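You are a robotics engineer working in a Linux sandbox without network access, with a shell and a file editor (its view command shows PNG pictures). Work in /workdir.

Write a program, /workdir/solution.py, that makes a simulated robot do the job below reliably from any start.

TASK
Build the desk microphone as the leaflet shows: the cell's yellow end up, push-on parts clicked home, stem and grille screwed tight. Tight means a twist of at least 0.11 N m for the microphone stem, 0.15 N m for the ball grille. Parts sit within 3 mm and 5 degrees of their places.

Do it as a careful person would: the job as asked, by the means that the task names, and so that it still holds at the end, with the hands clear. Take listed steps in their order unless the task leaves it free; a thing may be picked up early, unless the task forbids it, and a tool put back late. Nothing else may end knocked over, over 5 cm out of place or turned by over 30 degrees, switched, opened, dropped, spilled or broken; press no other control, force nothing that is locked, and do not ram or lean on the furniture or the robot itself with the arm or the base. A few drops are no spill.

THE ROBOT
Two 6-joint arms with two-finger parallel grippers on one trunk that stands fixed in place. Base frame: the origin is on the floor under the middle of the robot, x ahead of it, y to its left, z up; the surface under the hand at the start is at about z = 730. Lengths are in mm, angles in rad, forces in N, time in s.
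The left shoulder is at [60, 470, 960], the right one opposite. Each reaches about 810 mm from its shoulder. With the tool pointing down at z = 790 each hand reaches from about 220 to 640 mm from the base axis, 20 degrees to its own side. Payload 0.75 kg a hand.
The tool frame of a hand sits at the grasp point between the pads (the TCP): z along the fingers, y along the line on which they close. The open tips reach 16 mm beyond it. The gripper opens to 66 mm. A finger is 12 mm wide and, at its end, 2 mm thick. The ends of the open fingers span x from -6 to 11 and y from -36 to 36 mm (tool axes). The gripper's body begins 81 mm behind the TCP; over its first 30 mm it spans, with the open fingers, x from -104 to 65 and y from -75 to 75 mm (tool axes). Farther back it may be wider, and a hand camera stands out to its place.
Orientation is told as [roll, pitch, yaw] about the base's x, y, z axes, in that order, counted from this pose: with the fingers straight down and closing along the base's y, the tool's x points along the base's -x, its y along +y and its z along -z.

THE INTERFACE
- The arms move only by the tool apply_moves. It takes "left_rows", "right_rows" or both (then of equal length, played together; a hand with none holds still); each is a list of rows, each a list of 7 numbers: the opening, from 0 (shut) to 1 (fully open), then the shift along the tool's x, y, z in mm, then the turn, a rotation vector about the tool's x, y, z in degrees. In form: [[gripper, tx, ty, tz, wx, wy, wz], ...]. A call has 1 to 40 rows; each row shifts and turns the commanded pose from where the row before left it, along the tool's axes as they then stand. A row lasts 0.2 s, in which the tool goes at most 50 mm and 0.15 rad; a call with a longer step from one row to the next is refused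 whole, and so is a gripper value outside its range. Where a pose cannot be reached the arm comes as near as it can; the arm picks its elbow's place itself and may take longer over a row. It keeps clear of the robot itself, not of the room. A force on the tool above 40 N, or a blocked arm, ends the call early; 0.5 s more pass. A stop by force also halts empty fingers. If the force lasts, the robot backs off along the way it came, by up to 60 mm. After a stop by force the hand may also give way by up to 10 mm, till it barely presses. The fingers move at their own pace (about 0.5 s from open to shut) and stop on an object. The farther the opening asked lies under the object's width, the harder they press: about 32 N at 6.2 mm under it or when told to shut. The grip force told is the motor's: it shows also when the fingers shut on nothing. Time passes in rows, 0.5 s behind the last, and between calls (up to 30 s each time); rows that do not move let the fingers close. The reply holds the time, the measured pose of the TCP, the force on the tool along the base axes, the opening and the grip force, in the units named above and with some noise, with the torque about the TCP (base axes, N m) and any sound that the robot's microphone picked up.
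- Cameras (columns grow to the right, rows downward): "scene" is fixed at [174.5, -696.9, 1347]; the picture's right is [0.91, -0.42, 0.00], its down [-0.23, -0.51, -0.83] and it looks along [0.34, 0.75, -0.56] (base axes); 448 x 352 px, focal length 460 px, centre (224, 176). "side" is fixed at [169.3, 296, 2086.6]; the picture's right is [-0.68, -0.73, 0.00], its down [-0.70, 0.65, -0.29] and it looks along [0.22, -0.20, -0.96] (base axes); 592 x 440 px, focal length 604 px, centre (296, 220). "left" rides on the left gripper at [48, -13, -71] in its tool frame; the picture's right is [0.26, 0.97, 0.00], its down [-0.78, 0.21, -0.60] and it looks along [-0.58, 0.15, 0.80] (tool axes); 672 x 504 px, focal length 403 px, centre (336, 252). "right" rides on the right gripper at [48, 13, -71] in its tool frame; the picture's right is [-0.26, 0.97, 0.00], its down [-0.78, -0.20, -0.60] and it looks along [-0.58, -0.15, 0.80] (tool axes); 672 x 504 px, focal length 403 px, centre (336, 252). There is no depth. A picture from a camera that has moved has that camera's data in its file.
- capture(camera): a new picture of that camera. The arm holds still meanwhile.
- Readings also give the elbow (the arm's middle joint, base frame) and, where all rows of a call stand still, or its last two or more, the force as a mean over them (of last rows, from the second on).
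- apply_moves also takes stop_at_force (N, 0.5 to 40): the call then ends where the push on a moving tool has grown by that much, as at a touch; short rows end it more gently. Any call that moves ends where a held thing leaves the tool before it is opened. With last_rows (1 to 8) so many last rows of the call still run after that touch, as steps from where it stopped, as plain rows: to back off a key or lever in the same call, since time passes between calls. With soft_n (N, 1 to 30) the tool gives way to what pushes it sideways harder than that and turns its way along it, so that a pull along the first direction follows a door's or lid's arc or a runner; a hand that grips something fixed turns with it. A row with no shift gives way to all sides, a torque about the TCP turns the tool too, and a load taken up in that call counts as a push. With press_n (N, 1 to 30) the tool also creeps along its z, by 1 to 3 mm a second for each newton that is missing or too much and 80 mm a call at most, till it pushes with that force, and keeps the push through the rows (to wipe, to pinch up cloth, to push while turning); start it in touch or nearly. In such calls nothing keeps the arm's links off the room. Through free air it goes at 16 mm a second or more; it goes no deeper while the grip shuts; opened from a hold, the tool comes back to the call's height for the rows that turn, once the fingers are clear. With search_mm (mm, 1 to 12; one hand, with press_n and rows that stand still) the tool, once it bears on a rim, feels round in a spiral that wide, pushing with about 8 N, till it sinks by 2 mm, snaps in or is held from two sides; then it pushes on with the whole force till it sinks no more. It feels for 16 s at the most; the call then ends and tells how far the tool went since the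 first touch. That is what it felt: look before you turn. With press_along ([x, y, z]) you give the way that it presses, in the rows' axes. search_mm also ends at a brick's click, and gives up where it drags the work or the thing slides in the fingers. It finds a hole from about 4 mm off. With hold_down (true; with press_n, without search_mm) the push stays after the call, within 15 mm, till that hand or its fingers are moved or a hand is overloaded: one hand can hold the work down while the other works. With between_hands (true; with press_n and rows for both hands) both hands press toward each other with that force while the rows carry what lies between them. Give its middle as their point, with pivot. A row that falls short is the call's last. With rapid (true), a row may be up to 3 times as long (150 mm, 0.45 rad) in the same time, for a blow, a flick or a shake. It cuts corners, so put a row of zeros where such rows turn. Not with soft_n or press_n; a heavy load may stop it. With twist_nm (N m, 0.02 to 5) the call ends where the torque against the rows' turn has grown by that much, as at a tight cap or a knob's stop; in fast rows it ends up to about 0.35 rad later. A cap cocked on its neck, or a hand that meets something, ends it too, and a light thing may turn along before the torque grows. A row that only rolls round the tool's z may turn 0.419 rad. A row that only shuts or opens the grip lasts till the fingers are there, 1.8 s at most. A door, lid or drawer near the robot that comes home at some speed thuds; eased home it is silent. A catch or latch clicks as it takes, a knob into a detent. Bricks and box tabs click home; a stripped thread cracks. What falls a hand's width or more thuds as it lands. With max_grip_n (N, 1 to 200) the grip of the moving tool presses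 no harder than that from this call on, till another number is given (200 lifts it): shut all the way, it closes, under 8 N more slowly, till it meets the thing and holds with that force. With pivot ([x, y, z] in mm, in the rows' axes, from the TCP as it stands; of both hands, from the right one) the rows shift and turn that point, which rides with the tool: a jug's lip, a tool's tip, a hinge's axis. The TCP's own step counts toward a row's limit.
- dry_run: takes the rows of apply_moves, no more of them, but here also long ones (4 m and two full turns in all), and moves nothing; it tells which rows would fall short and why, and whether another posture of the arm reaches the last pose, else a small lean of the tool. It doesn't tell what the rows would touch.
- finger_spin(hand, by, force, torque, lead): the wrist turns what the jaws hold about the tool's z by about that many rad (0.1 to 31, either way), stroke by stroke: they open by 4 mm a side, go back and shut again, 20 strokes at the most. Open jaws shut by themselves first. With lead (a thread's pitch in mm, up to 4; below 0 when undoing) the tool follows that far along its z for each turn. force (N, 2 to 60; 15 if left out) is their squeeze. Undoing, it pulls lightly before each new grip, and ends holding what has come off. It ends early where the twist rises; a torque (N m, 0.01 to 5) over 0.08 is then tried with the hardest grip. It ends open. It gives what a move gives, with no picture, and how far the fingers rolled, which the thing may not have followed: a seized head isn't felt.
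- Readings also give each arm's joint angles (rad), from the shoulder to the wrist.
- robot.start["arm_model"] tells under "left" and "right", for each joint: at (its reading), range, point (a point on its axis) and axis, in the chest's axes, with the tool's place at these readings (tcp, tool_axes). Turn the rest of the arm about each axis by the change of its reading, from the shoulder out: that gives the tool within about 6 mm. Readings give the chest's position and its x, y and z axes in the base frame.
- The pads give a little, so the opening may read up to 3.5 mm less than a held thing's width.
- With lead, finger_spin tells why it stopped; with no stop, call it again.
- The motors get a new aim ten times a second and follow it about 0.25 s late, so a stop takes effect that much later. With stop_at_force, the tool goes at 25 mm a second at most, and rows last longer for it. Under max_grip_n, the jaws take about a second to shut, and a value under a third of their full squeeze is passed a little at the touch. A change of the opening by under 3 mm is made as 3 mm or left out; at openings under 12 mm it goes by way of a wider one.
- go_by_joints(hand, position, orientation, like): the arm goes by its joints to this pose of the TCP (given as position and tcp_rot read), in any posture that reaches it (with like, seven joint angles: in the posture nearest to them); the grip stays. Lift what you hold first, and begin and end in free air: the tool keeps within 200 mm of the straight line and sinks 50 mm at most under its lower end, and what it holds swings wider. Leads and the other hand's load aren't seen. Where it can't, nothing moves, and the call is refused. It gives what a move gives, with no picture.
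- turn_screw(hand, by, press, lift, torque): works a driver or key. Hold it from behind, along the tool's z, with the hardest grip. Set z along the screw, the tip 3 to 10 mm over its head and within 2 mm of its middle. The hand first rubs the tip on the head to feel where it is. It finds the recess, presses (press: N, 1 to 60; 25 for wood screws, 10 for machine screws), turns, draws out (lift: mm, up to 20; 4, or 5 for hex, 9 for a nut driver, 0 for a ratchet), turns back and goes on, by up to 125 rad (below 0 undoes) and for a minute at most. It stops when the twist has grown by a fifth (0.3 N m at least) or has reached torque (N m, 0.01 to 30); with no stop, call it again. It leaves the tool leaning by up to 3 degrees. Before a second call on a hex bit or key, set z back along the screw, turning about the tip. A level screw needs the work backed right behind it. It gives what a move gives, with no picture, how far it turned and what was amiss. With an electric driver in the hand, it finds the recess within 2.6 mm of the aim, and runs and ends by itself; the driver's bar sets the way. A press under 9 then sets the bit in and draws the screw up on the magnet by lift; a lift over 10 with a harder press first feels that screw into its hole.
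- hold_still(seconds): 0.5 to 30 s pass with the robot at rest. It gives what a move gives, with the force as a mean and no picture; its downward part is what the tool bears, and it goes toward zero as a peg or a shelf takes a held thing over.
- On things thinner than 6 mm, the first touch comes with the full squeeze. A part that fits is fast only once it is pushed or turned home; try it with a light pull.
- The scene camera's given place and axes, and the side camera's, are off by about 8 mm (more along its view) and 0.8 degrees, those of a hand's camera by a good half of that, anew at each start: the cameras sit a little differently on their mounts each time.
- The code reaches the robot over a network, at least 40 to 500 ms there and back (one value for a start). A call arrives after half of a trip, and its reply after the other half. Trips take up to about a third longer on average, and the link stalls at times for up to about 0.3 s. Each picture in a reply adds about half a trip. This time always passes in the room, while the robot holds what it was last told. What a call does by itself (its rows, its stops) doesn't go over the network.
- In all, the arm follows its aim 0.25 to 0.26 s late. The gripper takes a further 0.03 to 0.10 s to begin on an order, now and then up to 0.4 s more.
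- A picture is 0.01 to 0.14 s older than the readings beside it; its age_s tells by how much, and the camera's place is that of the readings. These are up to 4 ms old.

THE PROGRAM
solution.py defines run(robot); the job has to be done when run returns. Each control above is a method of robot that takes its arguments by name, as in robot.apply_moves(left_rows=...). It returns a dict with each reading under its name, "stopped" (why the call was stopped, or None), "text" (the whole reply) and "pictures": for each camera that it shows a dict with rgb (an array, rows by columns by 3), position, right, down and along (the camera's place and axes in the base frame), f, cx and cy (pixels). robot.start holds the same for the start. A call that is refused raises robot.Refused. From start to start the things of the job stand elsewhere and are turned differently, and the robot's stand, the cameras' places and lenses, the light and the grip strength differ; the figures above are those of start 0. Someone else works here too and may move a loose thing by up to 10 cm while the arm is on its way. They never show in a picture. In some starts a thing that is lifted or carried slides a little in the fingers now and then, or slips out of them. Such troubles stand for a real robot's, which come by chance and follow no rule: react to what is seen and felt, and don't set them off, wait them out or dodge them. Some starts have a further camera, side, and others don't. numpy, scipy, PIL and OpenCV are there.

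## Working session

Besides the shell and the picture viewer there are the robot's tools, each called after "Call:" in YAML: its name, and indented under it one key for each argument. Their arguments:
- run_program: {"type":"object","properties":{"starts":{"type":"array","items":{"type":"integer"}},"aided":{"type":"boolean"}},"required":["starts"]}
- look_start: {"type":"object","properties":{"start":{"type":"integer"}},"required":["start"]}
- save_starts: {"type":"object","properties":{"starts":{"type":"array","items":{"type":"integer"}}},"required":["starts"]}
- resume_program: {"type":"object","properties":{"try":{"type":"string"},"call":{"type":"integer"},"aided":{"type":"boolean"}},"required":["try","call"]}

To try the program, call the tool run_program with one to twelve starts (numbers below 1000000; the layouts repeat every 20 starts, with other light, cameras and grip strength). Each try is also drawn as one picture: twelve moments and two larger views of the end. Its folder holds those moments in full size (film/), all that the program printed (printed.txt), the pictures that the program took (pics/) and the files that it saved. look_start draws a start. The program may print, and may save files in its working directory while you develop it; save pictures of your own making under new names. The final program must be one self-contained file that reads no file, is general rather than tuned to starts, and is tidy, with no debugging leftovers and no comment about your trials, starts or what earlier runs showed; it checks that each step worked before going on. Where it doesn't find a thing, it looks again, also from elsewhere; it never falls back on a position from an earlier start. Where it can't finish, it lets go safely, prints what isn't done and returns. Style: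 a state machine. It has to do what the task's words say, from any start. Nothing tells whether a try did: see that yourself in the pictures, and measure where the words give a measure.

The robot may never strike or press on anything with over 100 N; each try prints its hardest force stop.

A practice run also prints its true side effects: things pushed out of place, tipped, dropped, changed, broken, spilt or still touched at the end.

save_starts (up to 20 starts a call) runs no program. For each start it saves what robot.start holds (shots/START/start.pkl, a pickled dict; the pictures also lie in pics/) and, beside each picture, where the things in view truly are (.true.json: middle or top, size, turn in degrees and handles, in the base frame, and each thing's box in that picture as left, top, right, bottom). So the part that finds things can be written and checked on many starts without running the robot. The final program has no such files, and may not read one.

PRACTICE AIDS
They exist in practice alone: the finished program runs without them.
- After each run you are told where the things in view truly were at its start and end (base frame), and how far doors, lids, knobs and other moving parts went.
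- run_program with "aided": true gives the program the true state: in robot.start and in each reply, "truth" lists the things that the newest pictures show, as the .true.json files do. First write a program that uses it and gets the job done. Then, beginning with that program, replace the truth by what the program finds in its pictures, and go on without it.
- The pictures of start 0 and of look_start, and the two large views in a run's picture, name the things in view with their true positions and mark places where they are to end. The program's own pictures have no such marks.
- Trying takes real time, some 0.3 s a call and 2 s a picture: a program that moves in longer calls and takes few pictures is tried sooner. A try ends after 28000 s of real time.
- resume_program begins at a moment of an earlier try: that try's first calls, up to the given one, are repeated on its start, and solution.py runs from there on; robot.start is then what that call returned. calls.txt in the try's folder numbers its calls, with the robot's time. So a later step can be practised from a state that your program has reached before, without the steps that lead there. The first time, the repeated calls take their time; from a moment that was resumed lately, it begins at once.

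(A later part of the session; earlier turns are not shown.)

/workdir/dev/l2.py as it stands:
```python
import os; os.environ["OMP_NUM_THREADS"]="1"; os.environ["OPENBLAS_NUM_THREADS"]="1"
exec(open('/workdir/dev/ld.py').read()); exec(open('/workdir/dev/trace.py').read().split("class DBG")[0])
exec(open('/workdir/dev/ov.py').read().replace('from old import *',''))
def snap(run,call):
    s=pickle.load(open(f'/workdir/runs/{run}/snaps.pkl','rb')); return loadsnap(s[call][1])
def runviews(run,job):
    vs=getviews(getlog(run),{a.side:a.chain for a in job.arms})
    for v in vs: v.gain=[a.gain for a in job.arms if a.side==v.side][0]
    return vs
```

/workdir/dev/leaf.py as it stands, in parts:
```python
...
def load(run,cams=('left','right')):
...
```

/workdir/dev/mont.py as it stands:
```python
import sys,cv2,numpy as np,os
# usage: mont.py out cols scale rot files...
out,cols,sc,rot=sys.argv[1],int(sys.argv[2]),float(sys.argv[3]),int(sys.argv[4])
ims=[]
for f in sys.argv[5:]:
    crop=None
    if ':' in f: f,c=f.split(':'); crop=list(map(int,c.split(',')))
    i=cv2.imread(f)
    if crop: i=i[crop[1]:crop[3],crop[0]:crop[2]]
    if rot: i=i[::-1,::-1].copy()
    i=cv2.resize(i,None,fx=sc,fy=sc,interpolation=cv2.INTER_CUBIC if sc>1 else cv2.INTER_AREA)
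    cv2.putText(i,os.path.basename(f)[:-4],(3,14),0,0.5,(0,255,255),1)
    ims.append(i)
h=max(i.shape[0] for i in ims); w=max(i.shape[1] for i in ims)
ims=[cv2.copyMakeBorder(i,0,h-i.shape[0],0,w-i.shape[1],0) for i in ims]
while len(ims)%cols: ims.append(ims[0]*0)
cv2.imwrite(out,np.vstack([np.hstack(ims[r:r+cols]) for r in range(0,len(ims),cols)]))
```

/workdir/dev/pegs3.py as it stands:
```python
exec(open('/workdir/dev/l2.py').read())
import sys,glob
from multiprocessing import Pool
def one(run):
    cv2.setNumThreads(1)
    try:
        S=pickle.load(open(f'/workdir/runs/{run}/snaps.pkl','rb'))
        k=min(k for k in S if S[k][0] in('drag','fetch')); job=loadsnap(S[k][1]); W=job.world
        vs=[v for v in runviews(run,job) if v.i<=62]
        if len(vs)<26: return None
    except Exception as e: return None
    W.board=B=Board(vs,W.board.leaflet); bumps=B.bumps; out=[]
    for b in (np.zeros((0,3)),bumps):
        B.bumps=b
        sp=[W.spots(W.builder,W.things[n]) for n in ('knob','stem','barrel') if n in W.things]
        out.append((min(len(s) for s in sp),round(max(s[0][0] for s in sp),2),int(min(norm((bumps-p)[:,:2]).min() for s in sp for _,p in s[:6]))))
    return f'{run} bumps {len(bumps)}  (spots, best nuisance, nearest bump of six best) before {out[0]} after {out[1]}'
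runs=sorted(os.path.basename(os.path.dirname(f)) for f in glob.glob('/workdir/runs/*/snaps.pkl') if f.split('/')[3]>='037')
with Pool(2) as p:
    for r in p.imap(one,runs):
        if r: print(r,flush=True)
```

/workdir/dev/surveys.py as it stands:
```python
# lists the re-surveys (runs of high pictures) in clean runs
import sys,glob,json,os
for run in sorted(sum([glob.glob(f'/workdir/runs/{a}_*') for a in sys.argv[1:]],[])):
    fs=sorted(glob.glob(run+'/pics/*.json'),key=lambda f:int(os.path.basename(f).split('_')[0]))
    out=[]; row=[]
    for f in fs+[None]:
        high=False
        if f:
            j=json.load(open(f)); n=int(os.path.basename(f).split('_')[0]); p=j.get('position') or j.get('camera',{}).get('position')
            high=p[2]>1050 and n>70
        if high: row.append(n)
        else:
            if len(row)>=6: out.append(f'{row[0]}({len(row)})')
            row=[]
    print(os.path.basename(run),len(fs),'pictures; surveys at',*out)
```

```bash
cd /workdir && sed -i 's/    except Exception as e: return None/    except Exception as e: return f"{run} skipped: {e!r}"/' dev/pegs3.py && timeout 550 python dev/pegs3.py | head -60; cat dev/ld.py | head -20
```

```text
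037_start12 skipped: ValueError('min() iterable argument is empty')
037_start19 skipped: ValueError('min() iterable argument is empty')
037_start21 skipped: ValueError('min() iterable argument is empty')
037_start22 skipped: ValueError('min() iterable argument is empty')
037_start24 skipped: ValueError('min() iterable argument is empty')
037_start25 skipped: ValueError('min() iterable argument is empty')
037_start27 skipped: ValueError('min() iterable argument is empty')
038_start10 skipped: ValueError('min() iterable argument is empty')
038_start11 skipped: ValueError('min() iterable argument is empty')
038_start13 skipped: ValueError('min() iterable argument is empty')
038_start14 skipped: ValueError('min() iterable argument is empty')
038_start15 skipped: ValueError('min() iterable argument is empty')
038_start16 skipped: ValueError('min() iterable argument is empty')
038_start9 skipped: ValueError('min() iterable argument is empty')
039_start17 skipped: ValueError('min() iterable argument is empty')
039_start18 skipped: ValueError('min() iterable argument is empty')
039_start20 skipped: ValueError('min() iterable argument is empty')
039_start23 skipped: ValueError('min() iterable argument is empty')
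039_start28 skipped: ValueError('min() iterable argument is empty')
039_start39 skipped: ValueError('min() iterable argument is empty')
039_start41 skipped: ValueError('min() iterable argument is empty')
041_start43 skipped: ValueError('min() iterable argument is empty')
041_start46 skipped: ValueError('min() iterable argument is empty')
041_start52 skipped: ValueError('min() iterable argument is empty')
041_start59 skipped: ValueError('min() iterable argument is empty')
042_start44 skipped: ValueError('min() iterable argument is empty')
042_start47 skipped: ValueError('min() iterable argument is empty')
042_start48 skipped: ValueError('min() iterable argument is empty')
042_start79 skipped: ValueError('min() iterable argument is empty')
043_start48 skipped: ValueError('min() iterable argument is empty')
043_start63 skipped: ValueError('min() iterable argument is empty')
043_start74 skipped: ValueError('min() iterable argument is empty')
043_start79 skipped: ValueError('min() iterable argument is empty')
045_start105 skipped: ValueError('min() iterable argument is empty')
046_start105 skipped: ValueError('min() iterable argument is empty')
046_start62 skipped: ValueError('min() iterable argument is empty')
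046_start66 skipped: ValueError('min() iterable argument is empty')
047_start62 skipped: ValueError('min() iterable argument is empty')
050_start117 skipped: ValueError('min() iterable argument is empty')
050_start119 skipped: ValueError('min() iterable argument is empty')
056_start117 skipped: ValueError('min() iterable argument is empty')
056_start119 skipped: ValueError('min() iterable argument is empty')
056_start63 skipped: ValueError('min() iterable argument is empty')
057_start63 skipped: ValueError('min() iterable argument is empty')
058_start2 skipped: ValueError('min() iterable argument is empty')
058_start5 skipped: ValueError('min() iterable argument is empty')
059_start2 skipped: ValueError('min() iterable argument is empty')
059_start5 skipped: ValueError('min() iterable argument is empty')
064_start1004 skipped: ValueError('min() iterable argument is empty')
064_start157 skipped: ValueError('min() iterable argument is empty')
import sys,glob,pickle,os,time
for f in sorted(glob.glob('/workdir/src/*.py')): exec(compile(open(f).read(),f,'exec'))
np.set_printoptions(suppress=True,linewidth=220,precision=2)
def things(o):
    t=o['truth']; t=t['things'] if isinstance(t,dict) else t
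    return {a['name'].split()[-1]:a for a in t}
def getlog(run): return pickle.load(open(f'/workdir/runs/{run}/log.pkl','rb'))
class Fake: pass
def armat(o,side,start=None):
    l=Fake(); l.readings=dict(o,pictures={side:dict(position=EX,right=EX,down=EY,along=UP)}); A=Arm(l,side)
    A.read.camera=Chain(side).camera
    if start and side in start.get('pictures',{}): l2=Fake(); l2.readings=start; A.read.camera=Arm(l2,side).read.camera
    return A
def tile(ims,cols,out='/workdir/v/a.png'):
    h=max(i.shape[0] for i in ims); w=max(i.shape[1] for i in ims)
    ims=[cv2.copyMakeBorder(i,0,h-i.shape[0],0,w-i.shape[1],0) for i in ims]
    while len(ims)%cols: ims.append(ims[0]*0)
    cv2.imwrite(out,np.vstack([np.hstack(ims[r:r+cols]) for r in range(0,len(ims),cols)]))
def getviews(log,chains=None):
    out=[]; TR={}
```

```bash
cd /workdir && sed -i "s/k=min(k for k in S if S\[k\]\[0\] in('drag','fetch')); job=loadsnap(S\[k\]\[1\]); W=job.world/k=min(k for k in S if S[k][0]=='choose'); job=loadsnap(S[k][1]); W=job.world/; s/    W.board=B=Board(vs,W.board.leaflet); bumps/    W.board=B=Board(vs,W.board.leaflet); W.choose_berth(); bumps/" dev/pegs3.py && timeout 570 python dev/pegs3.py | head -60
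```

```text
037_start12 bumps 91  (spots, best nuisance, nearest bump of six best) before (24, np.float64(0.01), 91) after (24, np.float64(0.01), 91)
037_start19 bumps 76  (spots, best nuisance, nearest bump of six best) before (24, np.float64(0.02), 85) after (24, np.float64(0.02), 85)
037_start21 bumps 101  (spots, best nuisance, nearest bump of six best) before (24, np.float64(0.32), 52) after (24, np.float64(0.32), 52)
037_start22 bumps 53  (spots, best nuisance, nearest bump of six best) before (24, np.float64(0.27), 20) after (24, np.float64(0.27), 63)
037_start24 bumps 85  (spots, best nuisance, nearest bump of six best) before (24, np.float64(0.69), 14) after (24, np.float64(0.69), 45)
037_start25 bumps 67  (spots, best nuisance, nearest bump of six best) before (24, np.float64(0.21), 14) after (24, np.float64(0.21), 64)
037_start27 bumps 76  (spots, best nuisance, nearest bump of six best) before (24, np.float64(0.69), 50) after (24, np.float64(0.69), 56)
038_start10 bumps 120  (spots, best nuisance, nearest bump of six best) before (24, np.float64(0.01), 73) after (24, np.float64(0.01), 73)
038_start11 bumps 79  (spots, best nuisance, nearest bump of six best) before (24, np.float64(0.42), 68) after (24, np.float64(0.42), 68)
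038_start13 bumps 30  (spots, best nuisance, nearest bump of six best) before (24, np.float64(0.01), 90) after (24, np.float64(0.01), 90)
038_start14 bumps 56  (spots, best nuisance, nearest bump of six best) before (24, np.float64(0.02), 72) after (24, np.float64(0.02), 72)
038_start15 bumps 86  (spots, best nuisance, nearest bump of six best) before (24, np.float64(0.05), 104) after (24, np.float64(0.05), 104)
038_start16 bumps 66  (spots, best nuisance, nearest bump of six best) before (24, np.float64(0.17), 60) after (24, np.float64(0.17), 60)
038_start9 bumps 26  (spots, best nuisance, nearest bump of six best) before (24, np.float64(0.34), 57) after (24, np.float64(0.34), 57)
039_start17 bumps 56  (spots, best nuisance, nearest bump of six best) before (24, np.float64(0.0), 20) after (24, np.float64(0.0), 44)
039_start18 bumps 72  (spots, best nuisance, nearest bump of six best) before (24, np.float64(0.16), 65) after (24, np.float64(0.16), 65)
039_start20 bumps 71  (spots, best nuisance, nearest bump of six best) before (24, np.float64(0.0), 65) after (24, np.float64(0.0), 65)
039_start23 bumps 71  (spots, best nuisance, nearest bump of six best) before (24, np.float64(0.08), 51) after (24, np.float64(0.08), 51)
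039_start28 bumps 54  (spots, best nuisance, nearest bump of six best) before (24, np.float64(0.06), 14) after (24, np.float64(0.06), 69)
039_start39 bumps 75  (spots, best nuisance, nearest bump of six best) before (24, np.float64(0.02), 88) after (24, np.float64(0.02), 88)
039_start41 bumps 62  (spots, best nuisance, nearest bump of six best) before (24, np.float64(0.34), 32) after (24, np.float64(0.34), 37)
041_start43 bumps 70  (spots, best nuisance, nearest bump of six best) before (24, np.float64(0.1), 48) after (24, np.float64(0.1), 48)
041_start46 bumps 279  (spots, best nuisance, nearest bump of six best) before (24, np.float64(0.0), 123) after (24, np.float64(0.0), 123)
041_start52 bumps 31  (spots, best nuisance, nearest bump of six best) before (24, np.float64(0.01), 89) after (24, np.float64(0.01), 89)
041_start59 bumps 93  (spots, best nuisance, nearest bump of six best) before (24, np.float64(0.02), 55) after (24, np.float64(0.02), 85)
042_start44 bumps 70  (spots, best nuisance, nearest bump of six best) before (24, np.float64(0.69), 14) after (24, np.float64(0.69), 42)
042_start47 bumps 60  (spots, best nuisance, nearest bump of six best) before (24, np.float64(0.69), 50) after (24, np.float64(0.69), 56)
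042_start48 bumps 78  (spots, best nuisance, nearest bump of six best) before (24, np.float64(0.05), 69) after (24, np.float64(0.05), 69)
042_start79 bumps 51  (spots, best nuisance, nearest bump of six best) before (24, np.float64(0.02), 84) after (24, np.float64(0.02), 84)
043_start48 bumps 72  (spots, best nuisance, nearest bump of six best) before (24, np.float64(0.05), 14) after (24, np.float64(0.05), 69)
043_start63 bumps 53  (spots, best nuisance, nearest bump of six best) before (24, np.float64(0.08), 53) after (24, np.float64(0.08), 53)
043_start74 bumps 85  (spots, best nuisance, nearest bump of six best) before (24, np.float64(0.01), 72) after (24, np.float64(0.01), 72)
043_start79 bumps 51  (spots, best nuisance, nearest bump of six best) before (24, np.float64(0.02), 84) after (24, np.float64(0.02), 84)
045_start105 bumps 82  (spots, best nuisance, nearest bump of six best) before (24, np.float64(0.11), 64) after (24, np.float64(0.11), 64)
046_start105 bumps 76  (spots, best nuisance, nearest bump of six best) before (24, np.float64(0.1), 17) after (24, np.float64(0.1), 61)
046_start62 bumps 36  (spots, best nuisance, nearest bump of six best) before (24, np.float64(0.27), 64) after (24, np.float64(0.27), 64)
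046_start66 bumps 29  (spots, best nuisance, nearest bump of six best) before (24, np.float64(0.0), 82) after (24, np.float64(0.0), 82)
050_start117 bumps 34  (spots, best nuisance, nearest bump of six best) before (24, np.float64(0.0), 34) after (24, np.float64(0.0), 44)
050_start119 bumps 32  (spots, best nuisance, nearest bump of six best) before (24, np.float64(0.02), 84) after (24, np.float64(0.02), 84)
056_start117 bumps 41  (spots, best nuisance, nearest bump of six best) before (24, np.float64(0.0), 21) after (24, np.float64(0.0), 44)
056_start119 bumps 27  (spots, best nuisance, nearest bump of six best) before (24, np.float64(0.02), 55) after (24, np.float64(0.02), 88)
056_start63 bumps 62  (spots, best nuisance, nearest bump of six best) before (24, np.float64(0.02), 64) after (24, np.float64(0.02), 64)
058_start2 bumps 62  (spots, best nuisance, nearest bump of six best) before (24, np.float64(0.27), 64) after (24, np.float64(0.27), 64)
058_start5 bumps 60  (spots, best nuisance, nearest bump of six best) before (24, np.float64(0.12), 14) after (24, np.float64(0.12), 64)
059_start2 bumps 52  (spots, best nuisance, nearest bump of six best) before (24, np.float64(0.27), 64) after (24, np.float64(0.27), 64)
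059_start5 bumps 55  (spots, best nuisance, nearest bump of six best) before (24, np.float64(0.12), 14) after (24, np.float64(0.12), 64)
064_start1004 bumps 80  (spots, best nuisance, nearest bump of six best) before (24, np.float64(0.72), 17) after (24, np.float64(0.72), 42)
064_start157 bumps 54  (spots, best nuisance, nearest bump of six best) before (24, np.float64(0.0), 49) after (24, np.float64(0.0), 49)
```

```bash
cd /workdir && cp solution.py dev/clean_068.py && md5sum solution.py && df -h /workdir | tail -1
```

```text
ab6f3744bb7ebb05f12057738cca14ce  solution.py
/dev/vda        252G   17G   65G  21% /
```

Call:
run_program:
  starts: [3001,3002,3003,3004,3005,3006,3007,3008,3009,3010,3011,3012]

```text
start 3001: the simulator could not run this start; take another

start 3002: the program ran to its end; ended at 1495 s after 847 calls; force stops 0; side effects: none; picture: runs/068_start3002/film.png
truly, at the start (base frame, mm): microphone cell middle [324.0, -19.0, 765.0], turned -107.0 degrees; channel colour ring middle [319.0, -293.0, 745.0], turned -103.0 degrees; gain wheel knob middle [525.0, 195.0, 748.0], turned 148.0 degrees; talk button cap middle [409.0, 322.0, 748.0], turned 71.0 degrees; microphone stem middle [305.0, 279.0, 750.0], turned -114.0 degrees; microphone barrel middle [400.0, 250.0, 756.0], turned -81.0 degrees; ball grille middle [543.0, -322.0, 768.0], turned 130.0 degrees; microphone capsule middle [464.0, -160.0, 753.0], turned -147.0 degrees; microphone base middle [423.0, -50.0, 758.0], turned -90.0 degrees; microphone work board middle [478.0, -50.0, 750.0], turned -90.0 degrees; microphone leaflet middle [642.0, -50.0, 873.0], turned -90.0 degrees
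truly, at the end (base frame, mm): microphone cell middle [292.0, 54.0, 893.0], turned -170.0 degrees; channel colour ring middle [292.0, 55.0, 890.0], turned 140.0 degrees; gain wheel knob middle [238.0, 53.0, 774.0], turned 36.0 degrees; talk button cap middle [269.0, 6.0, 773.0], turned -140.0 degrees; microphone stem middle [292.0, 55.0, 800.0], turned 65.0 degrees; microphone barrel middle [292.0, 55.0, 868.0], turned 62.0 degrees; ball grille middle [292.0, 55.0, 922.0], turned 132.0 degrees
The microphone is built.

start 3003: the program ran to its end; ended at 1499 s after 918 calls; force stops 0; side effects: none; picture: runs/068_start3003/film.png
truly, at the start (base frame, mm): microphone cell middle [360.0, -150.0, 765.0], turned 176.0 degrees; channel colour ring middle [468.0, -262.0, 745.0], turned 94.0 degrees; gain wheel knob middle [487.0, 57.0, 748.0], turned -53.0 degrees; talk button cap middle [364.0, -74.0, 748.0], turned 66.0 degrees; microphone stem middle [353.0, 307.0, 750.0], turned -121.0 degrees; microphone barrel middle [442.0, 128.0, 756.0], turned 8.0 degrees; ball grille middle [556.0, -270.0, 768.0], turned 96.0 degrees; microphone capsule middle [510.0, -390.0, 753.0], turned -26.0 degrees; microphone base middle [473.0, -50.0, 758.0], turned -90.0 degrees; microphone work board middle [528.0, -50.0, 750.0], turned -90.0 degrees
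truly, at the end (base frame, mm): microphone cell middle [345.0, 60.0, 893.0], turned 116.0 degrees; channel colour ring middle [344.0, 58.0, 889.0], turned -39.0 degrees; gain wheel knob middle [293.0, 75.0, 774.0], turned -144.0 degrees; talk button cap middle [306.0, 21.0, 773.0], turned 82.0 degrees; microphone stem middle [344.0, 59.0, 800.0], turned 1.0 degrees; microphone barrel middle [345.0, 59.0, 868.0], turned -126.0 degrees; ball grille middle [345.0, 60.0, 922.0], turned 174.0 degrees; microphone capsule middle [345.0, 60.0, 918.0], turned -56.0 degrees
The microphone is built.

start 3004: the simulator could not run this start; take another

start 3005: the simulator could not run this start; take another

start 3006: the program ran to its end; ended at 1364 s after 862 calls; force stops 0; side effects: none; picture: runs/068_start3006/film.png
truly, at the start (base frame, mm): microphone cell middle [458.0, -102.0, 765.0], turned 99.0 degrees; channel colour ring middle [382.0, -187.0, 745.0], turned 142.0 degrees; gain wheel knob middle [457.0, 441.0, 748.0], turned 125.0 degrees; talk button cap middle [564.0, 356.0, 748.0], turned -31.0 degrees; microphone stem middle [441.0, 348.0, 750.0], turned -59.0 degrees; microphone barrel middle [517.0, 257.0, 756.0], turned -11.0 degrees; ball grille middle [531.0, -271.0, 768.0], turned 171.0 degrees; microphone capsule middle [554.0, -118.0, 753.0], turned -32.0 degrees; microphone base middle [473.0, 100.0, 758.0], turned -90.0 degrees; microphone work board middle [528.0, 100.0, 750.0], turned -90.0 degrees; microphone leaflet middle [692.0, 100.0, 873.0], turned -90.0 degrees
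truly, at the end (base frame, mm): microphone cell middle [358.0, 77.0, 893.0], turned 161.0 degrees; channel colour ring middle [359.0, 77.0, 889.0], turned -97.0 degrees; gain wheel knob middle [308.0, 98.0, 774.0], turned 99.0 degrees; talk button cap middle [316.0, 42.0, 773.0], turned -76.0 degrees; microphone stem middle [358.0, 76.0, 800.0], turned 9.0 degrees; microphone barrel middle [358.0, 77.0, 868.0], turned -73.0 degrees; ball grille middle [358.0, 78.0, 922.0], turned 167.0 degrees; microphone capsule middle [358.0, 78.0, 918.0], turned 30.0 degrees; microphone base middle [336.0, 73.0, 758.0], turned -82.0 degrees
The microphone is built.

start 3007: the simulator could not run this start; take another

start 3008: the simulator could not run this start; take another

start 3009: the simulator could not run this start; take another

start 3010: the program ran to its end; ended at 1267 s after 576 calls; force stops 0; side effects: mic barrel on the floor; picture: runs/068_start3010/film.png
truly, at the start (base frame, mm): microphone cell middle [291.0, -49.0, 765.0], turned -151.0 degrees; channel colour ring middle [514.0, -197.0, 745.0], turned 98.0 degrees; gain wheel knob middle [508.0, 201.0, 748.0], turned -97.0 degrees; talk button cap middle [388.0, 398.0, 748.0], turned 66.0 degrees; microphone stem middle [525.0, 347.0, 750.0], turned 126.0 degrees; microphone barrel middle [427.0, 472.0, 756.0], turned 171.0 degrees; ball grille middle [351.0, -242.0, 768.0], turned -13.0 degrees; microphone capsule middle [392.0, -59.0, 753.0], turned -141.0 degrees; microphone base middle [423.0, 100.0, 758.0], turned -90.0 degrees; microphone work board middle [478.0, 100.0, 750.0], turned -90.0 degrees; microphone leaflet middle [642.0, 100.0, 873.0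], turned -90.0 degrees
truly, at the end (base frame, mm): microphone cell middle [291.0, -49.0, 765.0], turned -151.0 degrees; channel colour ring middle [514.0, -197.0, 745.0], turned 98.0 degrees; gain wheel knob middle [302.0, 90.0, 774.0], turned 53.0 degrees; talk button cap middle [305.0, 34.0, 773.0], turned 93.0 degrees; microphone stem middle [349.0, 64.0, 800.0], turned -21.0 degrees; microphone barrel middle [650.0, 928.0, 16.0], turned -46.0 degrees; ball grille middle [351.0, -242.0, 768.0], turned -13.0 degrees; microphone capsule middle [392.0, -59.0, 753.0], turned -141.0 degrees
Stopped because the barrel was not found. Not done: barrel, cell, ring, capsule, grille.

start 3011: the simulator could not run this start; take another

start 3012: the simulator could not run this start; take another
```

View /workdir/runs/068_start3010/film.png

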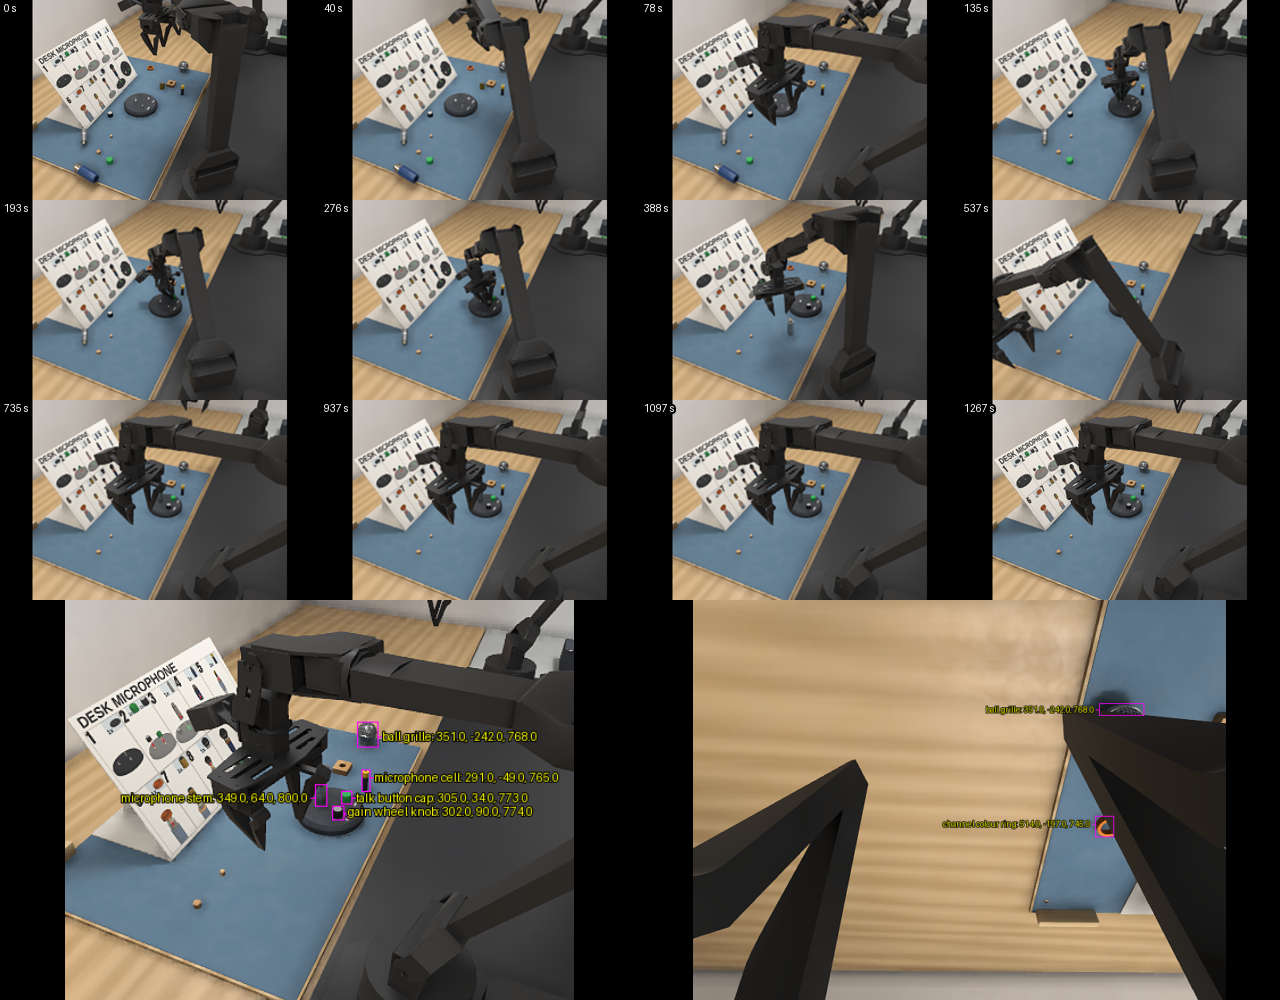

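```bash
cd /workdir; ls runs | grep ^068; R=runs/068_start3010; ls $R/pics | grep png | sed 's/\..*//' | sort -n | awk -F_ '$1>70 && $1<480' | tr '\n' ' '; echo; python dev/surveys.py 068; ls $R/film; for r in runs/068_start3001; do ls $r 2>/dev/null; done
```

```text
068_start3001
068_start3002
068_start3003
068_start3004
068_start3005
068_start3006
068_start3007
068_start3008
068_start3009
068_start3010
068_start3011
068_start3012
071_right 074_right 079_left 081_left 108_left 110_left 114_left 116_left 130_left 133_left 136_left 162_left 164_left 168_left 170_left 183_left 187_left 189_left 217_left 219_left 223_left 225_left 236_left 241_left 261_left 263_left 276_left 279_left 282_left 353_left 355_left 358_left 360_left 368_left 370_left 372_left 374_left 376_left 381_right 383_right 385_right 387_right 389_right 398_left 400_left 402_left 404_left 406_left 411_right 413_right 415_right 417_right 419_right 428_left 430_left 432_left 434_left 436_left 440_right 443_right 445_right 447_right 449_right 458_left 460_left 462_left 464_left 466_left 470_right 472_right 475_right 477_right 479_right 
068_start3001 30 pictures; surveys at
068_start3002 114 pictures; surveys at
068_start3003 126 pictures; surveys at
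068_start3004 30 pictures; surveys at
068_start3005 30 pictures; surveys at
068_start3006 120 pictures; surveys at 202(10)
068_start3007 30 pictures; surveys at
068_start3008 30 pictures; surveys at
068_start3009 30 pictures; surveys at
068_start3010 151 pictures; surveys at 368(90)
068_start3011 30 pictures; surveys at
068_start3012 30 pictures; surveys at
00_0s.png
01_40s.png
02_78s.png
03_135s.png
04_193s.png
05_276s.png
06_388s.png
07_537s.png
08_735s.png
09_937s.png
10_1097s.png
11_1267s.png
pics
printed.txt
solution.py
```

```bash
cd /workdir && for s in 3001 3004 3005 3012; do echo "== $s"; ls -la --time-style=full-iso runs/068_start$s | tail -4; cat runs/068_start$s/printed.txt | head; ls -la --time-style=full-iso runs/068_start$s/pics | tail -2; done; ls -la --time-style=full-iso runs/068_start3002/pics | sed -n '60,72p'; free -m; nproc; dmesg 2>/dev/null | tail -5; cat /sys/fs/cgroup/memory.max /sys/fs/cgroup/memory.events 2>/dev/null; ps aux --sort=-rss | head -5
```

```text
== 3001
drwxr-xr-x   2 agent agent  4096 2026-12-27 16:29:03.136137619 +0000 .link
drwxr-xr-x   2 agent agent  4096 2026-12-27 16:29:02.415161334 +0000 pics
-rw-r--r--   1 agent agent     0 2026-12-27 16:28:13.813043202 +0000 printed.txt
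-rw-r--r--   1 agent agent 99651 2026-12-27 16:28:13.502698579 +0000 solution.py
-rw-r--r-- 1 agent agent    198 1970-01-01 00:00:00.000000000 +0000 075_right.json
-rw-r--r-- 1 agent agent 407100 1970-01-01 00:00:00.000000000 +0000 075_right.png
== 3004
drwxr-xr-x   2 agent agent  4096 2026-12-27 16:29:10.999080804 +0000 .link
drwxr-xr-x   2 agent agent  4096 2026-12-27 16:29:10.308470426 +0000 pics
-rw-r--r--   1 agent agent     0 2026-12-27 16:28:24.371106264 +0000 printed.txt
-rw-r--r--   1 agent agent 99651 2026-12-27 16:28:24.026848341 +0000 solution.py
-rw-r--r-- 1 agent agent    196 1970-01-01 00:00:00.000000000 +0000 076_right.json
-rw-r--r-- 1 agent agent 434154 1970-01-01 00:00:00.000000000 +0000 076_right.png
== 3005
drwxr-xr-x   2 agent agent  4096 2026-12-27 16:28:54.159126362 +0000 .link
drwxr-xr-x   2 agent agent  4096 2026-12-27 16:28:53.589080503 +0000 pics
-rw-r--r--   1 agent agent     0 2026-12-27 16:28:13.641340396 +0000 printed.txt
-rw-r--r--   1 agent agent 99651 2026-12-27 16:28:13.343969173 +0000 solution.py
-rw-r--r-- 1 agent agent    198 1970-01-01 00:00:00.000000000 +0000 072_right.json
-rw-r--r-- 1 agent agent 481112 1970-01-01 00:00:00.000000000 +0000 072_right.png
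== 3012
drwxr-xr-x   2 agent agent  4096 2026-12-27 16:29:08.195080670 +0000 .link
drwxr-xr-x   2 agent agent  4096 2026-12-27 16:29:07.491247108 +0000 pics
-rw-r--r--   1 agent agent     0 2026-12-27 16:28:24.633292035 +0000 printed.txt
-rw-r--r--   1 agent agent 99651 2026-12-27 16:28:24.325873997 +0000 solution.py
-rw-r--r-- 1 agent agent    199 1970-01-01 00:00:00.000000000 +0000 075_right.json
-rw-r--r-- 1 agent agent 398328 1970-01-01 00:00:00.000000000 +0000 075_right.png
-rw-r--r-- 1 agent agent    199 1970-01-01 00:00:00.000000000 +0000 072_right.json
-rw-r--r-- 1 agent agent 336437 1970-01-01 00:00:00.000000000 +0000 072_right.png
-rw-r--r-- 1 agent agent    199 1970-01-01 00:00:00.000000000 +0000 075_right.json
-rw-r--r-- 1 agent agent 336344 1970-01-01 00:00:00.000000000 +0000 075_right.png
-rw-r--r-- 1 agent agent    189 1970-01-01 00:00:00.000000000 +0000 080_right.json
-rw-r--r-- 1 agent agent 356768 1970-01-01 00:00:00.000000000 +0000 080_right.png
-rw-r--r-- 1 agent agent    195 1970-01-01 00:00:00.000000000 +0000 082_right.json
-rw-r--r-- 1 agent agent 351217 1970-01-01 00:00:00.000000000 +0000 082_right.png
-rw-r--r-- 1 agent agent    194 1970-01-01 00:00:00.000000000 +0000 095_right.json
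-rw-r--r-- 1 agent agent 331589 1970-01-01 00:00:00.000000000 +0000 095_right.png
-rw-r--r-- 1 agent agent    195 1970-01-01 00:00:00.000000000 +0000 099_right.json
-rw-r--r-- 1 agent agent 336704 1970-01-01 00:00:00.000000000 +0000 099_right.png
-rw-r--r-- 1 agent agent    194 1970-01-01 00:00:00.000000000 +0000 122_right.json
               total        used        free      shared  buff/cache   available
Mem:            3984         380        3564          13         288        3604
Swap:              0           0           0
2
USER       PID %CPU %MEM    VSZ   RSS TTY      STAT START   TIME COMMAND
root         1  0.6  0.3  67588 15332 ?        S<Ll 00:58   6:43 /process_api --firecracker-init --addr 0.0.0.0:2024 --max-ws-buffer-size 32768 --block-local-connections --log-vsock-port 5002 --control-vsock-port 5001 --listen-vsock-port 2024 --tcp-readiness-only --auth-required
agent    21029  0.0  0.1   7112  4220 ?        R    17:04   0:00 ps aux --sort=-rss
agent      445  0.0  0.0   6056  3564 ?        Ss   00:58   0:01 bash /dev/fd/3
```

```bash
cd /workdir && P=runs/068_start3010/pics && python dev/mont.py /tmp/f3010.png 4 0.68 1 $P/{108,110,114,116,130,133,136,162}_left.png && sed -n 88,125p runs/068_start3010/calls.txt | tr '\n' ';'; python - <<'EOF'
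import json
for n in (108,110,114,116,130,133,136): print(n,json.load(open(f'/workdir/runs/068_start3010/pics/{n}_left.json')))
EOF
```

```text
88 146.1 s apply_moves;89 146.6 s capture;90 149.8 s apply_moves;91 153.1 s apply_moves;92 153.6 s capture;93 155.9 s apply_moves;94 156.6 s capture;95 159.9 s apply_moves;96 161.8 s apply_moves;97 163.1 s apply_moves;98 164.2 s apply_moves;99 165.4 s apply_moves;100 166.6 s apply_moves;101 167.8 s apply_moves;102 169.0 s apply_moves;103 170.2 s apply_moves;104 171.4 s apply_moves;105 172.8 s apply_moves;106 173.3 s capture;107 175.4 s apply_moves;108 179.9 s apply_moves;109 180.4 s capture;110 182.6 s apply_moves;111 183.0 s capture;112 185.9 s apply_moves;113 187.1 s apply_moves;114 188.2 s apply_moves;115 189.3 s apply_moves;116 190.6 s apply_moves;117 191.8 s apply_moves;118 193.0 s apply_moves;119 194.3 s apply_moves;120 195.4 s apply_moves;121 197.7 s apply_moves;122 198.8 s apply_moves;123 200.1 s apply_moves;124 206.3 s apply_moves;125 207.5 s apply_moves;108 {'position': [228.0, 77.6, 969.9], 'right': [0.5239, 0.8515, -0.0215], 'down': [0.6634, -0.3921, 0.6373], 'along': [0.5343, -0.3481, -0.7703], 'f': 402.8, 'cx': 336.0, 'cy': 252.0, 'age_s': 0.028}
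110 {'position': [285.9, 132.7, 970.3], 'right': [0.5168, 0.856, -0.0125], 'down': [0.6618, -0.3902, 0.6401], 'along': [0.5431, -0.3391, -0.7682], 'f': 402.8, 'cx': 336.0, 'cy': 252.0, 'age_s': 0.046}
114 {'position': [366.9, 346.3, 924.8], 'right': [0.0336, 0.9967, 0.0749], 'down': [0.9367, -0.0575, 0.3453], 'along': [0.3484, 0.0585, -0.9355], 'f': 402.8, 'cx': 336.0, 'cy': 252.0, 'age_s': 0.033}
116 {'position': [386.4, 422.0, 926.3], 'right': [0.0344, 0.9959, 0.0829], 'down': [0.9359, -0.0612, 0.3469], 'along': [0.3505, 0.0656, -0.9343], 'f': 402.8, 'cx': 336.0, 'cy': 252.0, 'age_s': 0.026}
130 {'position': [367.3, 387.4, 834.3], 'right': [0.0378, 0.9962, 0.0792], 'down': [0.9349, -0.0633, 0.3492], 'along': [0.3529, 0.0609, -0.9337], 'f': 402.8, 'cx': 336.0, 'cy': 252.0, 'age_s': 0.032}
133 {'position': [314.3, -15.6, 907.2], 'right': [-0.4724, 0.8805, 0.0404], 'down': [0.8408, 0.4364, 0.3202], 'along': [0.2643, 0.1853, -0.9465], 'f': 402.8, 'cx': 336.0, 'cy': 252.0, 'age_s': 0.017}
136 {'position': [301.4, 47.2, 908.3], 'right': [-0.4809, 0.876, 0.037], 'down': [0.8343, 0.4442, 0.3265], 'along': [0.2696, 0.1879, -0.9445], 'f': 402.8, 'cx': 336.0, 'cy': 252.0, 'age_s': 0.035}
```

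View /tmp/f3010.png

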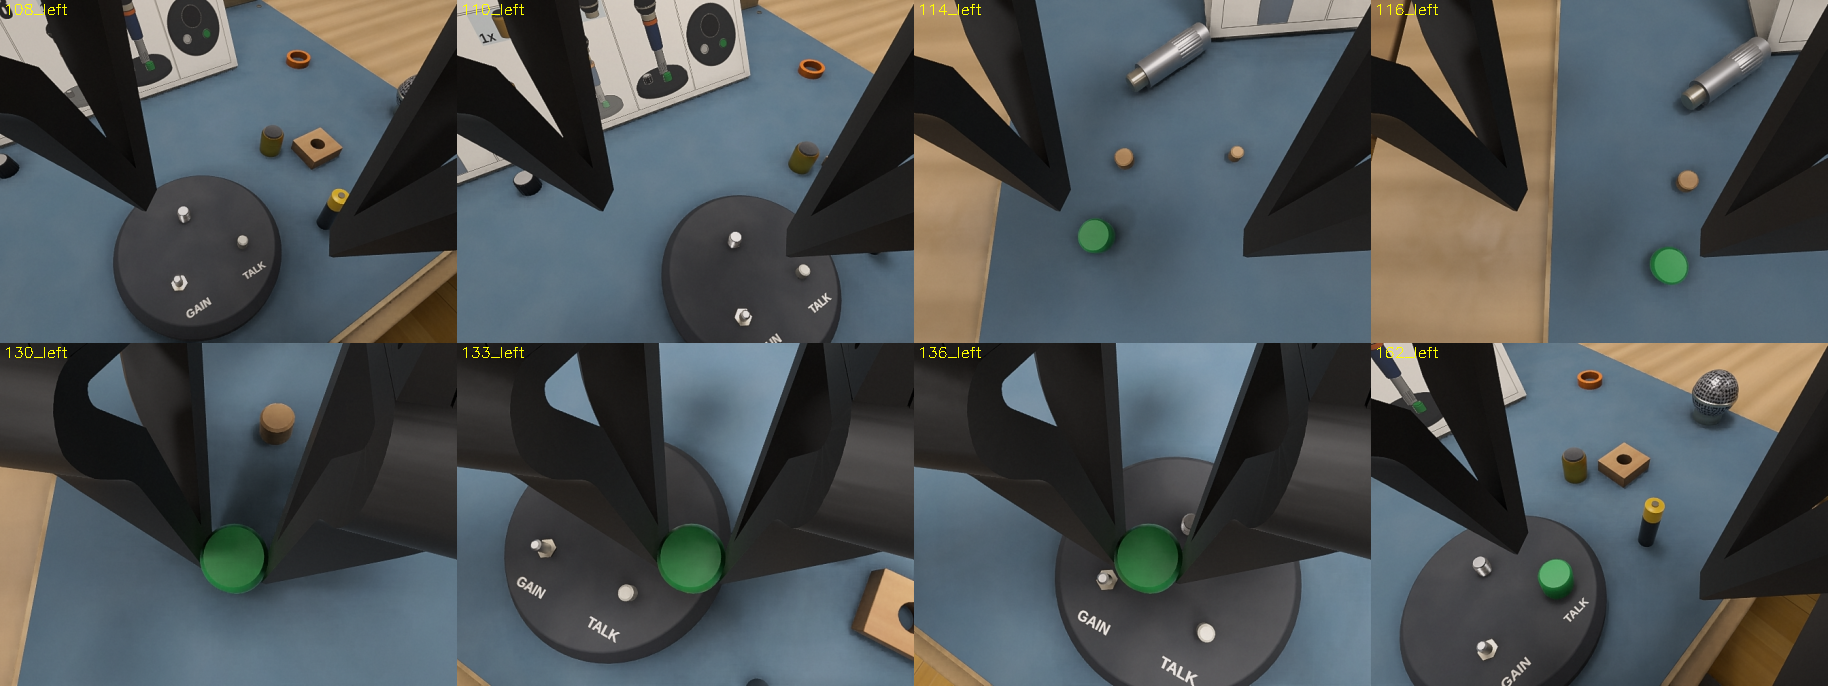

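```bash
cd /workdir && R=runs/068_start3010 && python - <<'EOF'
import cv2,numpy as np
R='/workdir/runs/068_start3010/film/'
ims=[]
for n in ('00_0s','01_40s','02_78s','03_135s','04_193s'):
    i=cv2.imread(R+n+'.png'); print(i.shape); h,w=i.shape[:2]
    c=cv2.resize(i[int(h*.68):h,int(w*.05):int(w*.42)],None,fx=2.2,fy=2.2,interpolation=cv2.INTER_CUBIC); cv2.putText(c,n,(3,14),0,0.5,(0,0,255),1); ims.append(c)
cv2.imwrite('/tmp/b3010.png',np.hstack(ims))
EOF
cat dev/rolled.txt | head -40; cat dev/drift.py; for a in 060 061 062 063 066 067; do echo $a $(ls -d runs/${a}_* | wc -l); done; ls -d runs/*start10 runs/*start[0-9]*[13579]0 2>/dev/null | tr '\n' ' '; sed -n 440,500p solution.py
```

```text
(400, 640, 3)
(400, 640, 3)
(400, 640, 3)
(400, 640, 3)
(400, 640, 3)
_g=World.grasps
def _rolled(w,t):
    gs=[g for g in _g(w,t) if g.cost<np.inf]
    want=[g._replace(cost=g.cost%9) for g in gs if abs(np.degrees(np.arcsin(abs(g.R[2,1])))-ROLLS[t.name])<2] if abs(t.pose.R[2,2])<0.5 else []
    return want or gs
World.grasps=_rolled
STOP=lambda n,j: n=='fetch' and j.name=='cell' and 'barrel' in j.done
exec(open('/workdir/dev/l2.py').read())
import sys
np.set_printoptions(precision=0)
for run in sys.argv[1:]:
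    S=pickle.load(open(f'/workdir/runs/{run}/snaps.pkl','rb'))
    for c,(n,b) in S.items():
        if n not in('check','fetch','screw'): continue
        j=loadsnap(b); s=''
        for a in j.arms:
            t=a.trim; a.trim=np.zeros(6); d=(a.aim-a.compensate(a.q,0))*1e3
            s+=' | '+' '.join(f'{x:4.0f}' for x in d)+f" F{a.reading('ft_force')[2]:3.0f}"
        print(c,n,j.name,s)
060 7
061 7
062 7
063 7
066 7
067 7
runs/038_start10 runs/048_start110 runs/061_start130 runs/066_start2010 runs/068_start3010     return values.reshape(-1, *image.shape[2:])[:len(flat)].reshape(*uv.shape[:-1], *image.shape[2:])


class View:
    """A hand camera's picture and the arm posture that it was taken in."""

    def __init__(self, picture, chain, q, width, gain):
        self.rgb = np.ascontiguousarray(picture["rgb"], np.uint8)
        self.focal, self.centre = picture["f"], vec(picture["cx"], picture["cy"]) - 0.5
        self.q, self.width, self.gain, self.fields = q, width, gain, {}
        self.place(chain)

    def place(self, chain):
        """Sets the camera's pose by these kinematics and masks the hand's own fingers."""
        self.side, self.eye, self.tool = chain.side, chain.eye(self.q), chain.tool(self.q)
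        self.unhidden = np.full(self.rgb.shape[:2], 255, np.uint8)
        root = vec(29, self.width / 2 + 30, -46)
        corners = np.vstack([finger_corners(self.width, 0), finger_corners(self.width, 68), root])
        for mirror in (1, -1):
            self.cover(self.tool.p + corners * (1, mirror, 1) @ self.tool.R.T)

    def cover(self, points):
        """Masks the hull of these points."""
        outline = cv2.convexHull(self.project(points).round().astype(np.int32))
        self.unhidden = cv2.polylines(cv2.fillConvexPoly(self.unhidden.copy(), outline, 0), [outline], True, 0, 7)

    def from_tool(self):
        """This view with the tool's axes in place of the base's."""
        view = copy.copy(self)
        view.eye, view.tool = relative(self.tool, self.eye), Pose(np.zeros(3), np.eye(3))
        return view

    def project(self, points):
        local = (points - self.eye.p) @ self.eye.R
        return local[..., :2] / np.maximum(local[..., 2:], 1.0) * self.focal + self.centre

    def shows(self, uv):
        return sample(self.unhidden, uv, cv2.BORDER_CONSTANT) == 255

    def edge_field(self, blur, tint):
        """Each pixel's edge direction (as a doubled angle), scaled to 1 on the ridge of an edge.

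        With `tint` over 1, changes of hue count for more and those of brightness for less.
        """
        if (blur, tint) not in self.fields:
            root = np.sqrt(np.float32(self.rgb * self.gain + 20))
            grey = root.mean(-1, keepdims=True)
            smooth = cv2.GaussianBlur(grey / tint + (root - grey) * tint, (0, 0), blur)
            gx, gy = (cv2.Sobel(smooth, -1, d, 1 - d, ksize=1) * blur for d in (1, 0))
            xx, yy, xy = (gx * gx).sum(-1), (gy * gy).sum(-1), (gx * gy).sum(-1)
            ridge = cv2.dilate(xx + yy, np.ones((int(4 * blur) | 1,) * 2)) + FAINT_EDGE ** 2
            self.fields[blur, tint] = np.dstack([(xx - yy) / ridge, 2 * xy / ridge])
        return self.fields[blur, tint]

    def tones(self):
        """Each pixel's redness, blueness and brightness, on log scales."""
        r, g, b = np.log(cv2.GaussianBlur(self.rgb * self.gain, (0, 0), 0.8) + 12).transpose(2, 0, 1)
        return np.dstack([r - g, b - g, (r + g + b) / 3]).astype(np.float32)

    def likeness(self, uv, materials):
```

View /tmp/b3010.png

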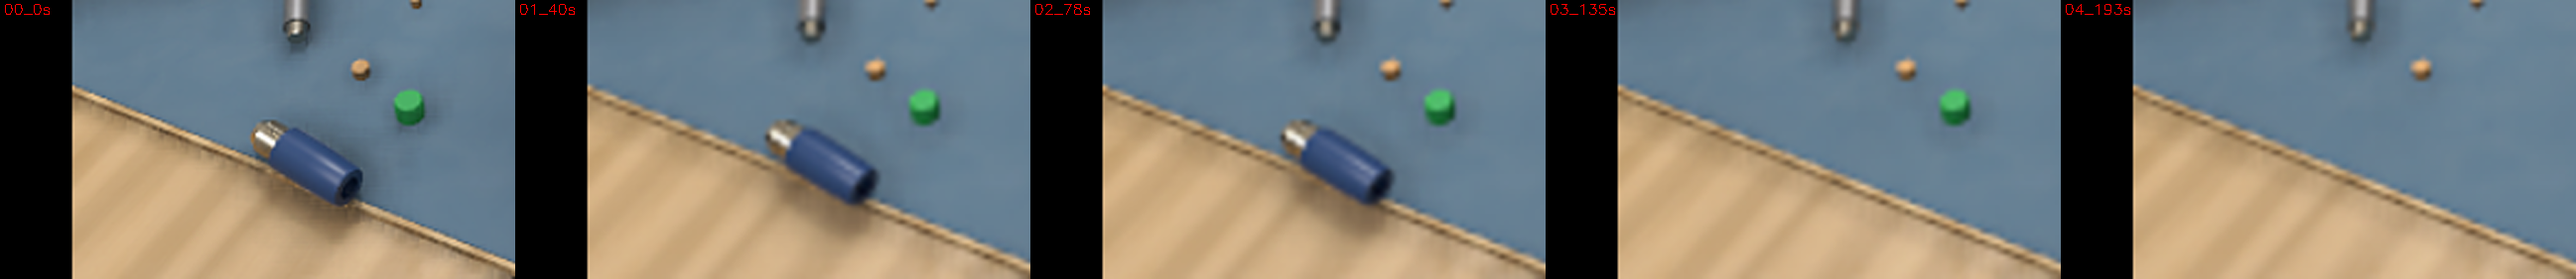

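```bash
cd /workdir && sed -n 56,90p runs/068_start3010/calls.txt | tr '\n' ';' && cat > dev/x_watch.py <<'EOF'
def run(robot):
    def show(r):
        t = r['truth']; t = t['things'] if isinstance(t, dict) else t
        print(r.get('clock'), [(a['name'], a.get('centre'), a.get('yaw')) for a in t if 'barrel' in a['name'] or 'board' in a['name']])
    for k in range(14):
        for cam in ('scene', 'side'):
            try: show(robot.capture(camera=cam))
            except robot.Refused as e: pass
        robot.hold_still(seconds=8)
EOF
cp dev/x_watch.py solution.py
```

```text
56 96.2 s apply_moves;57 96.4 s capture;58 98.5 s apply_moves;59 98.7 s capture;60 100.8 s apply_moves;61 101.7 s apply_moves;62 106.3 s apply_moves;63 106.8 s capture;64 109.0 s apply_moves;65 109.5 s capture;66 112.1 s apply_moves;67 114.1 s apply_moves;68 115.2 s apply_moves;69 116.4 s apply_moves;70 117.5 s apply_moves;71 118.7 s apply_moves;72 119.9 s apply_moves;73 121.1 s apply_moves;74 122.2 s apply_moves;75 123.4 s apply_moves;76 124.8 s apply_moves;77 126.8 s apply_moves;78 128.8 s apply_moves;79 130.9 s apply_moves;80 132.9 s apply_moves;81 134.7 s apply_moves;82 136.7 s apply_moves;83 138.1 s apply_moves;84 139.9 s apply_moves;85 141.3 s apply_moves;86 143.5 s apply_moves;87 143.9 s capture;88 146.1 s apply_moves;89 146.6 s capture;90 149.8 s apply_moves;
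```

Call:
resume_program:
  try: "068_start3010"
  call: 60
  aided: true

```text
start 3010: the program ran to its end; ended at 233 s after 42 calls; force stops 0; side effects: none; picture: runs/069_start3010/film.png
truly, at the start (base frame, mm): microphone cell middle [291.0, -49.0, 765.0], turned -151.0 degrees; channel colour ring middle [514.0, -197.0, 745.0], turned 98.0 degrees; gain wheel knob middle [508.0, 201.0, 748.0], turned -97.0 degrees; talk button cap middle [388.0, 398.0, 748.0], turned 66.0 degrees; microphone stem middle [525.0, 347.0, 750.0], turned 126.0 degrees; microphone barrel middle [427.0, 472.0, 756.0], turned 171.0 degrees; ball grille middle [351.0, -242.0, 768.0], turned -13.0 degrees; microphone capsule middle [392.0, -59.0, 753.0], turned -141.0 degrees; microphone base middle [423.0, 100.0, 758.0], turned -90.0 degrees; microphone work board middle [478.0, 100.0, 750.0], turned -90.0 degrees; microphone leaflet middle [642.0, 100.0, 873.0], turned -90.0 degrees
truly, at the end (base frame, mm): microphone cell middle [291.0, -49.0, 765.0], turned -151.0 degrees; channel colour ring middle [514.0, -197.0, 745.0], turned 98.0 degrees; gain wheel knob middle [508.0, 201.0, 748.0], turned -97.0 degrees; talk button cap middle [388.0, 398.0, 748.0], turned 66.0 degrees; microphone stem middle [525.0, 347.0, 750.0], turned 126.0 degrees; microphone barrel middle [427.0, 472.0, 756.0], turned 171.0 degrees; ball grille middle [351.0, -242.0, 768.0], turned -13.0 degrees; microphone capsule middle [392.0, -59.0, 753.0], turned -141.0 degrees
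None [('microphone barrel', [427.0, 472.0, 756.0], 171.0)]
None [('microphone barrel', [427.0, 472.0, 756.0], 171.0)]
None [('microphone barrel', [427.0, 472.0, 756.0], 171.0)]
None [('microphone barrel', [427.0, 472.0, 756.0], 171.0)]
None [('microphone barrel', [427.0, 472.0, 756.0], 171.0)]
None [('microphone barrel', [427.0, 472.0, 756.0], 171.0)]
None [('microphone barrel', [427.0, 472.0, 756.0], 171.0)]
None [('microphone barrel', [427.0, 472.0, 756.0], 171.0)]
None [('microphone barrel', [427.0, 472.0, 756.0], 171.0)]
None [('microphone barrel', [427.0, 472.0, 756.0], 171.0)]
None [('microphone barrel', [427.0, 472.0, 756.0], 171.0)]
None [('microphone barrel', [427.0, 472.0, 756.0], 171.0)]
None [('microphone barrel', [427.0, 472.0, 756.0], 171.0)]
None [('microphone barrel', [427.0, 472.0, 756.0], 171.0)]
None [('microphone barrel', [427.0, 472.0, 756.0], 171.0)]
None [('microphone barrel', [427.0, 472.0, 756.0], 171.0)]
None [('microphone barrel', [427.0, 472.0, 756.0], 171.0)]
None [('microphone barrel', [427.0, 472.0, 756.0], 171.0)]
None [('microphone barrel', [427.0, 472.0, 756.0], 171.0)]
None [('microphone barrel', [427.0, 472.0, 756.0], 171.0)]
None [('microphone barrel', [427.0, 472.0, 756.0], 171.0)]
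None [('microphone barrel', [427.0, 472.0, 756.0], 171.0)]
None [('microphone barrel', [427.0, 472.0, 756.0], 171.0)]
None [('microphone barrel', [427.0, 472.0, 756.0], 171.0)]
None [('microphone barrel', [427.0, 472.0, 756.0], 171.0)]
None [('microphone barrel', [427.0, 472.0, 756.0], 171.0)]
None [('microphone barrel', [427.0, 472.0, 756.0], 171.0)]
None [('microphone barrel', [427.0, 472.0, 756.0], 171.0)]
```

```bash
cd /workdir && cat > dev/x_watch.py <<'EOF'
def run(robot):
    def show(r):
        t = r['truth']; t = t['things'] if isinstance(t, dict) else t
        print([(a['name'], a.get('centre'), a.get('yaw')) for a in t if 'barrel' in a['name'] or 'base' in a['name']])
    print(robot.start.get('text'))
    for k in range(4):
        show(robot.capture(camera='scene'))
        r = robot.hold_still(seconds=0.5 + 2 * k); print(r['clock'], r['left_position'], r['left_elbow'], r.get('heard'))
EOF
cp dev/x_watch.py solution.py
```

```text
(no output)
```

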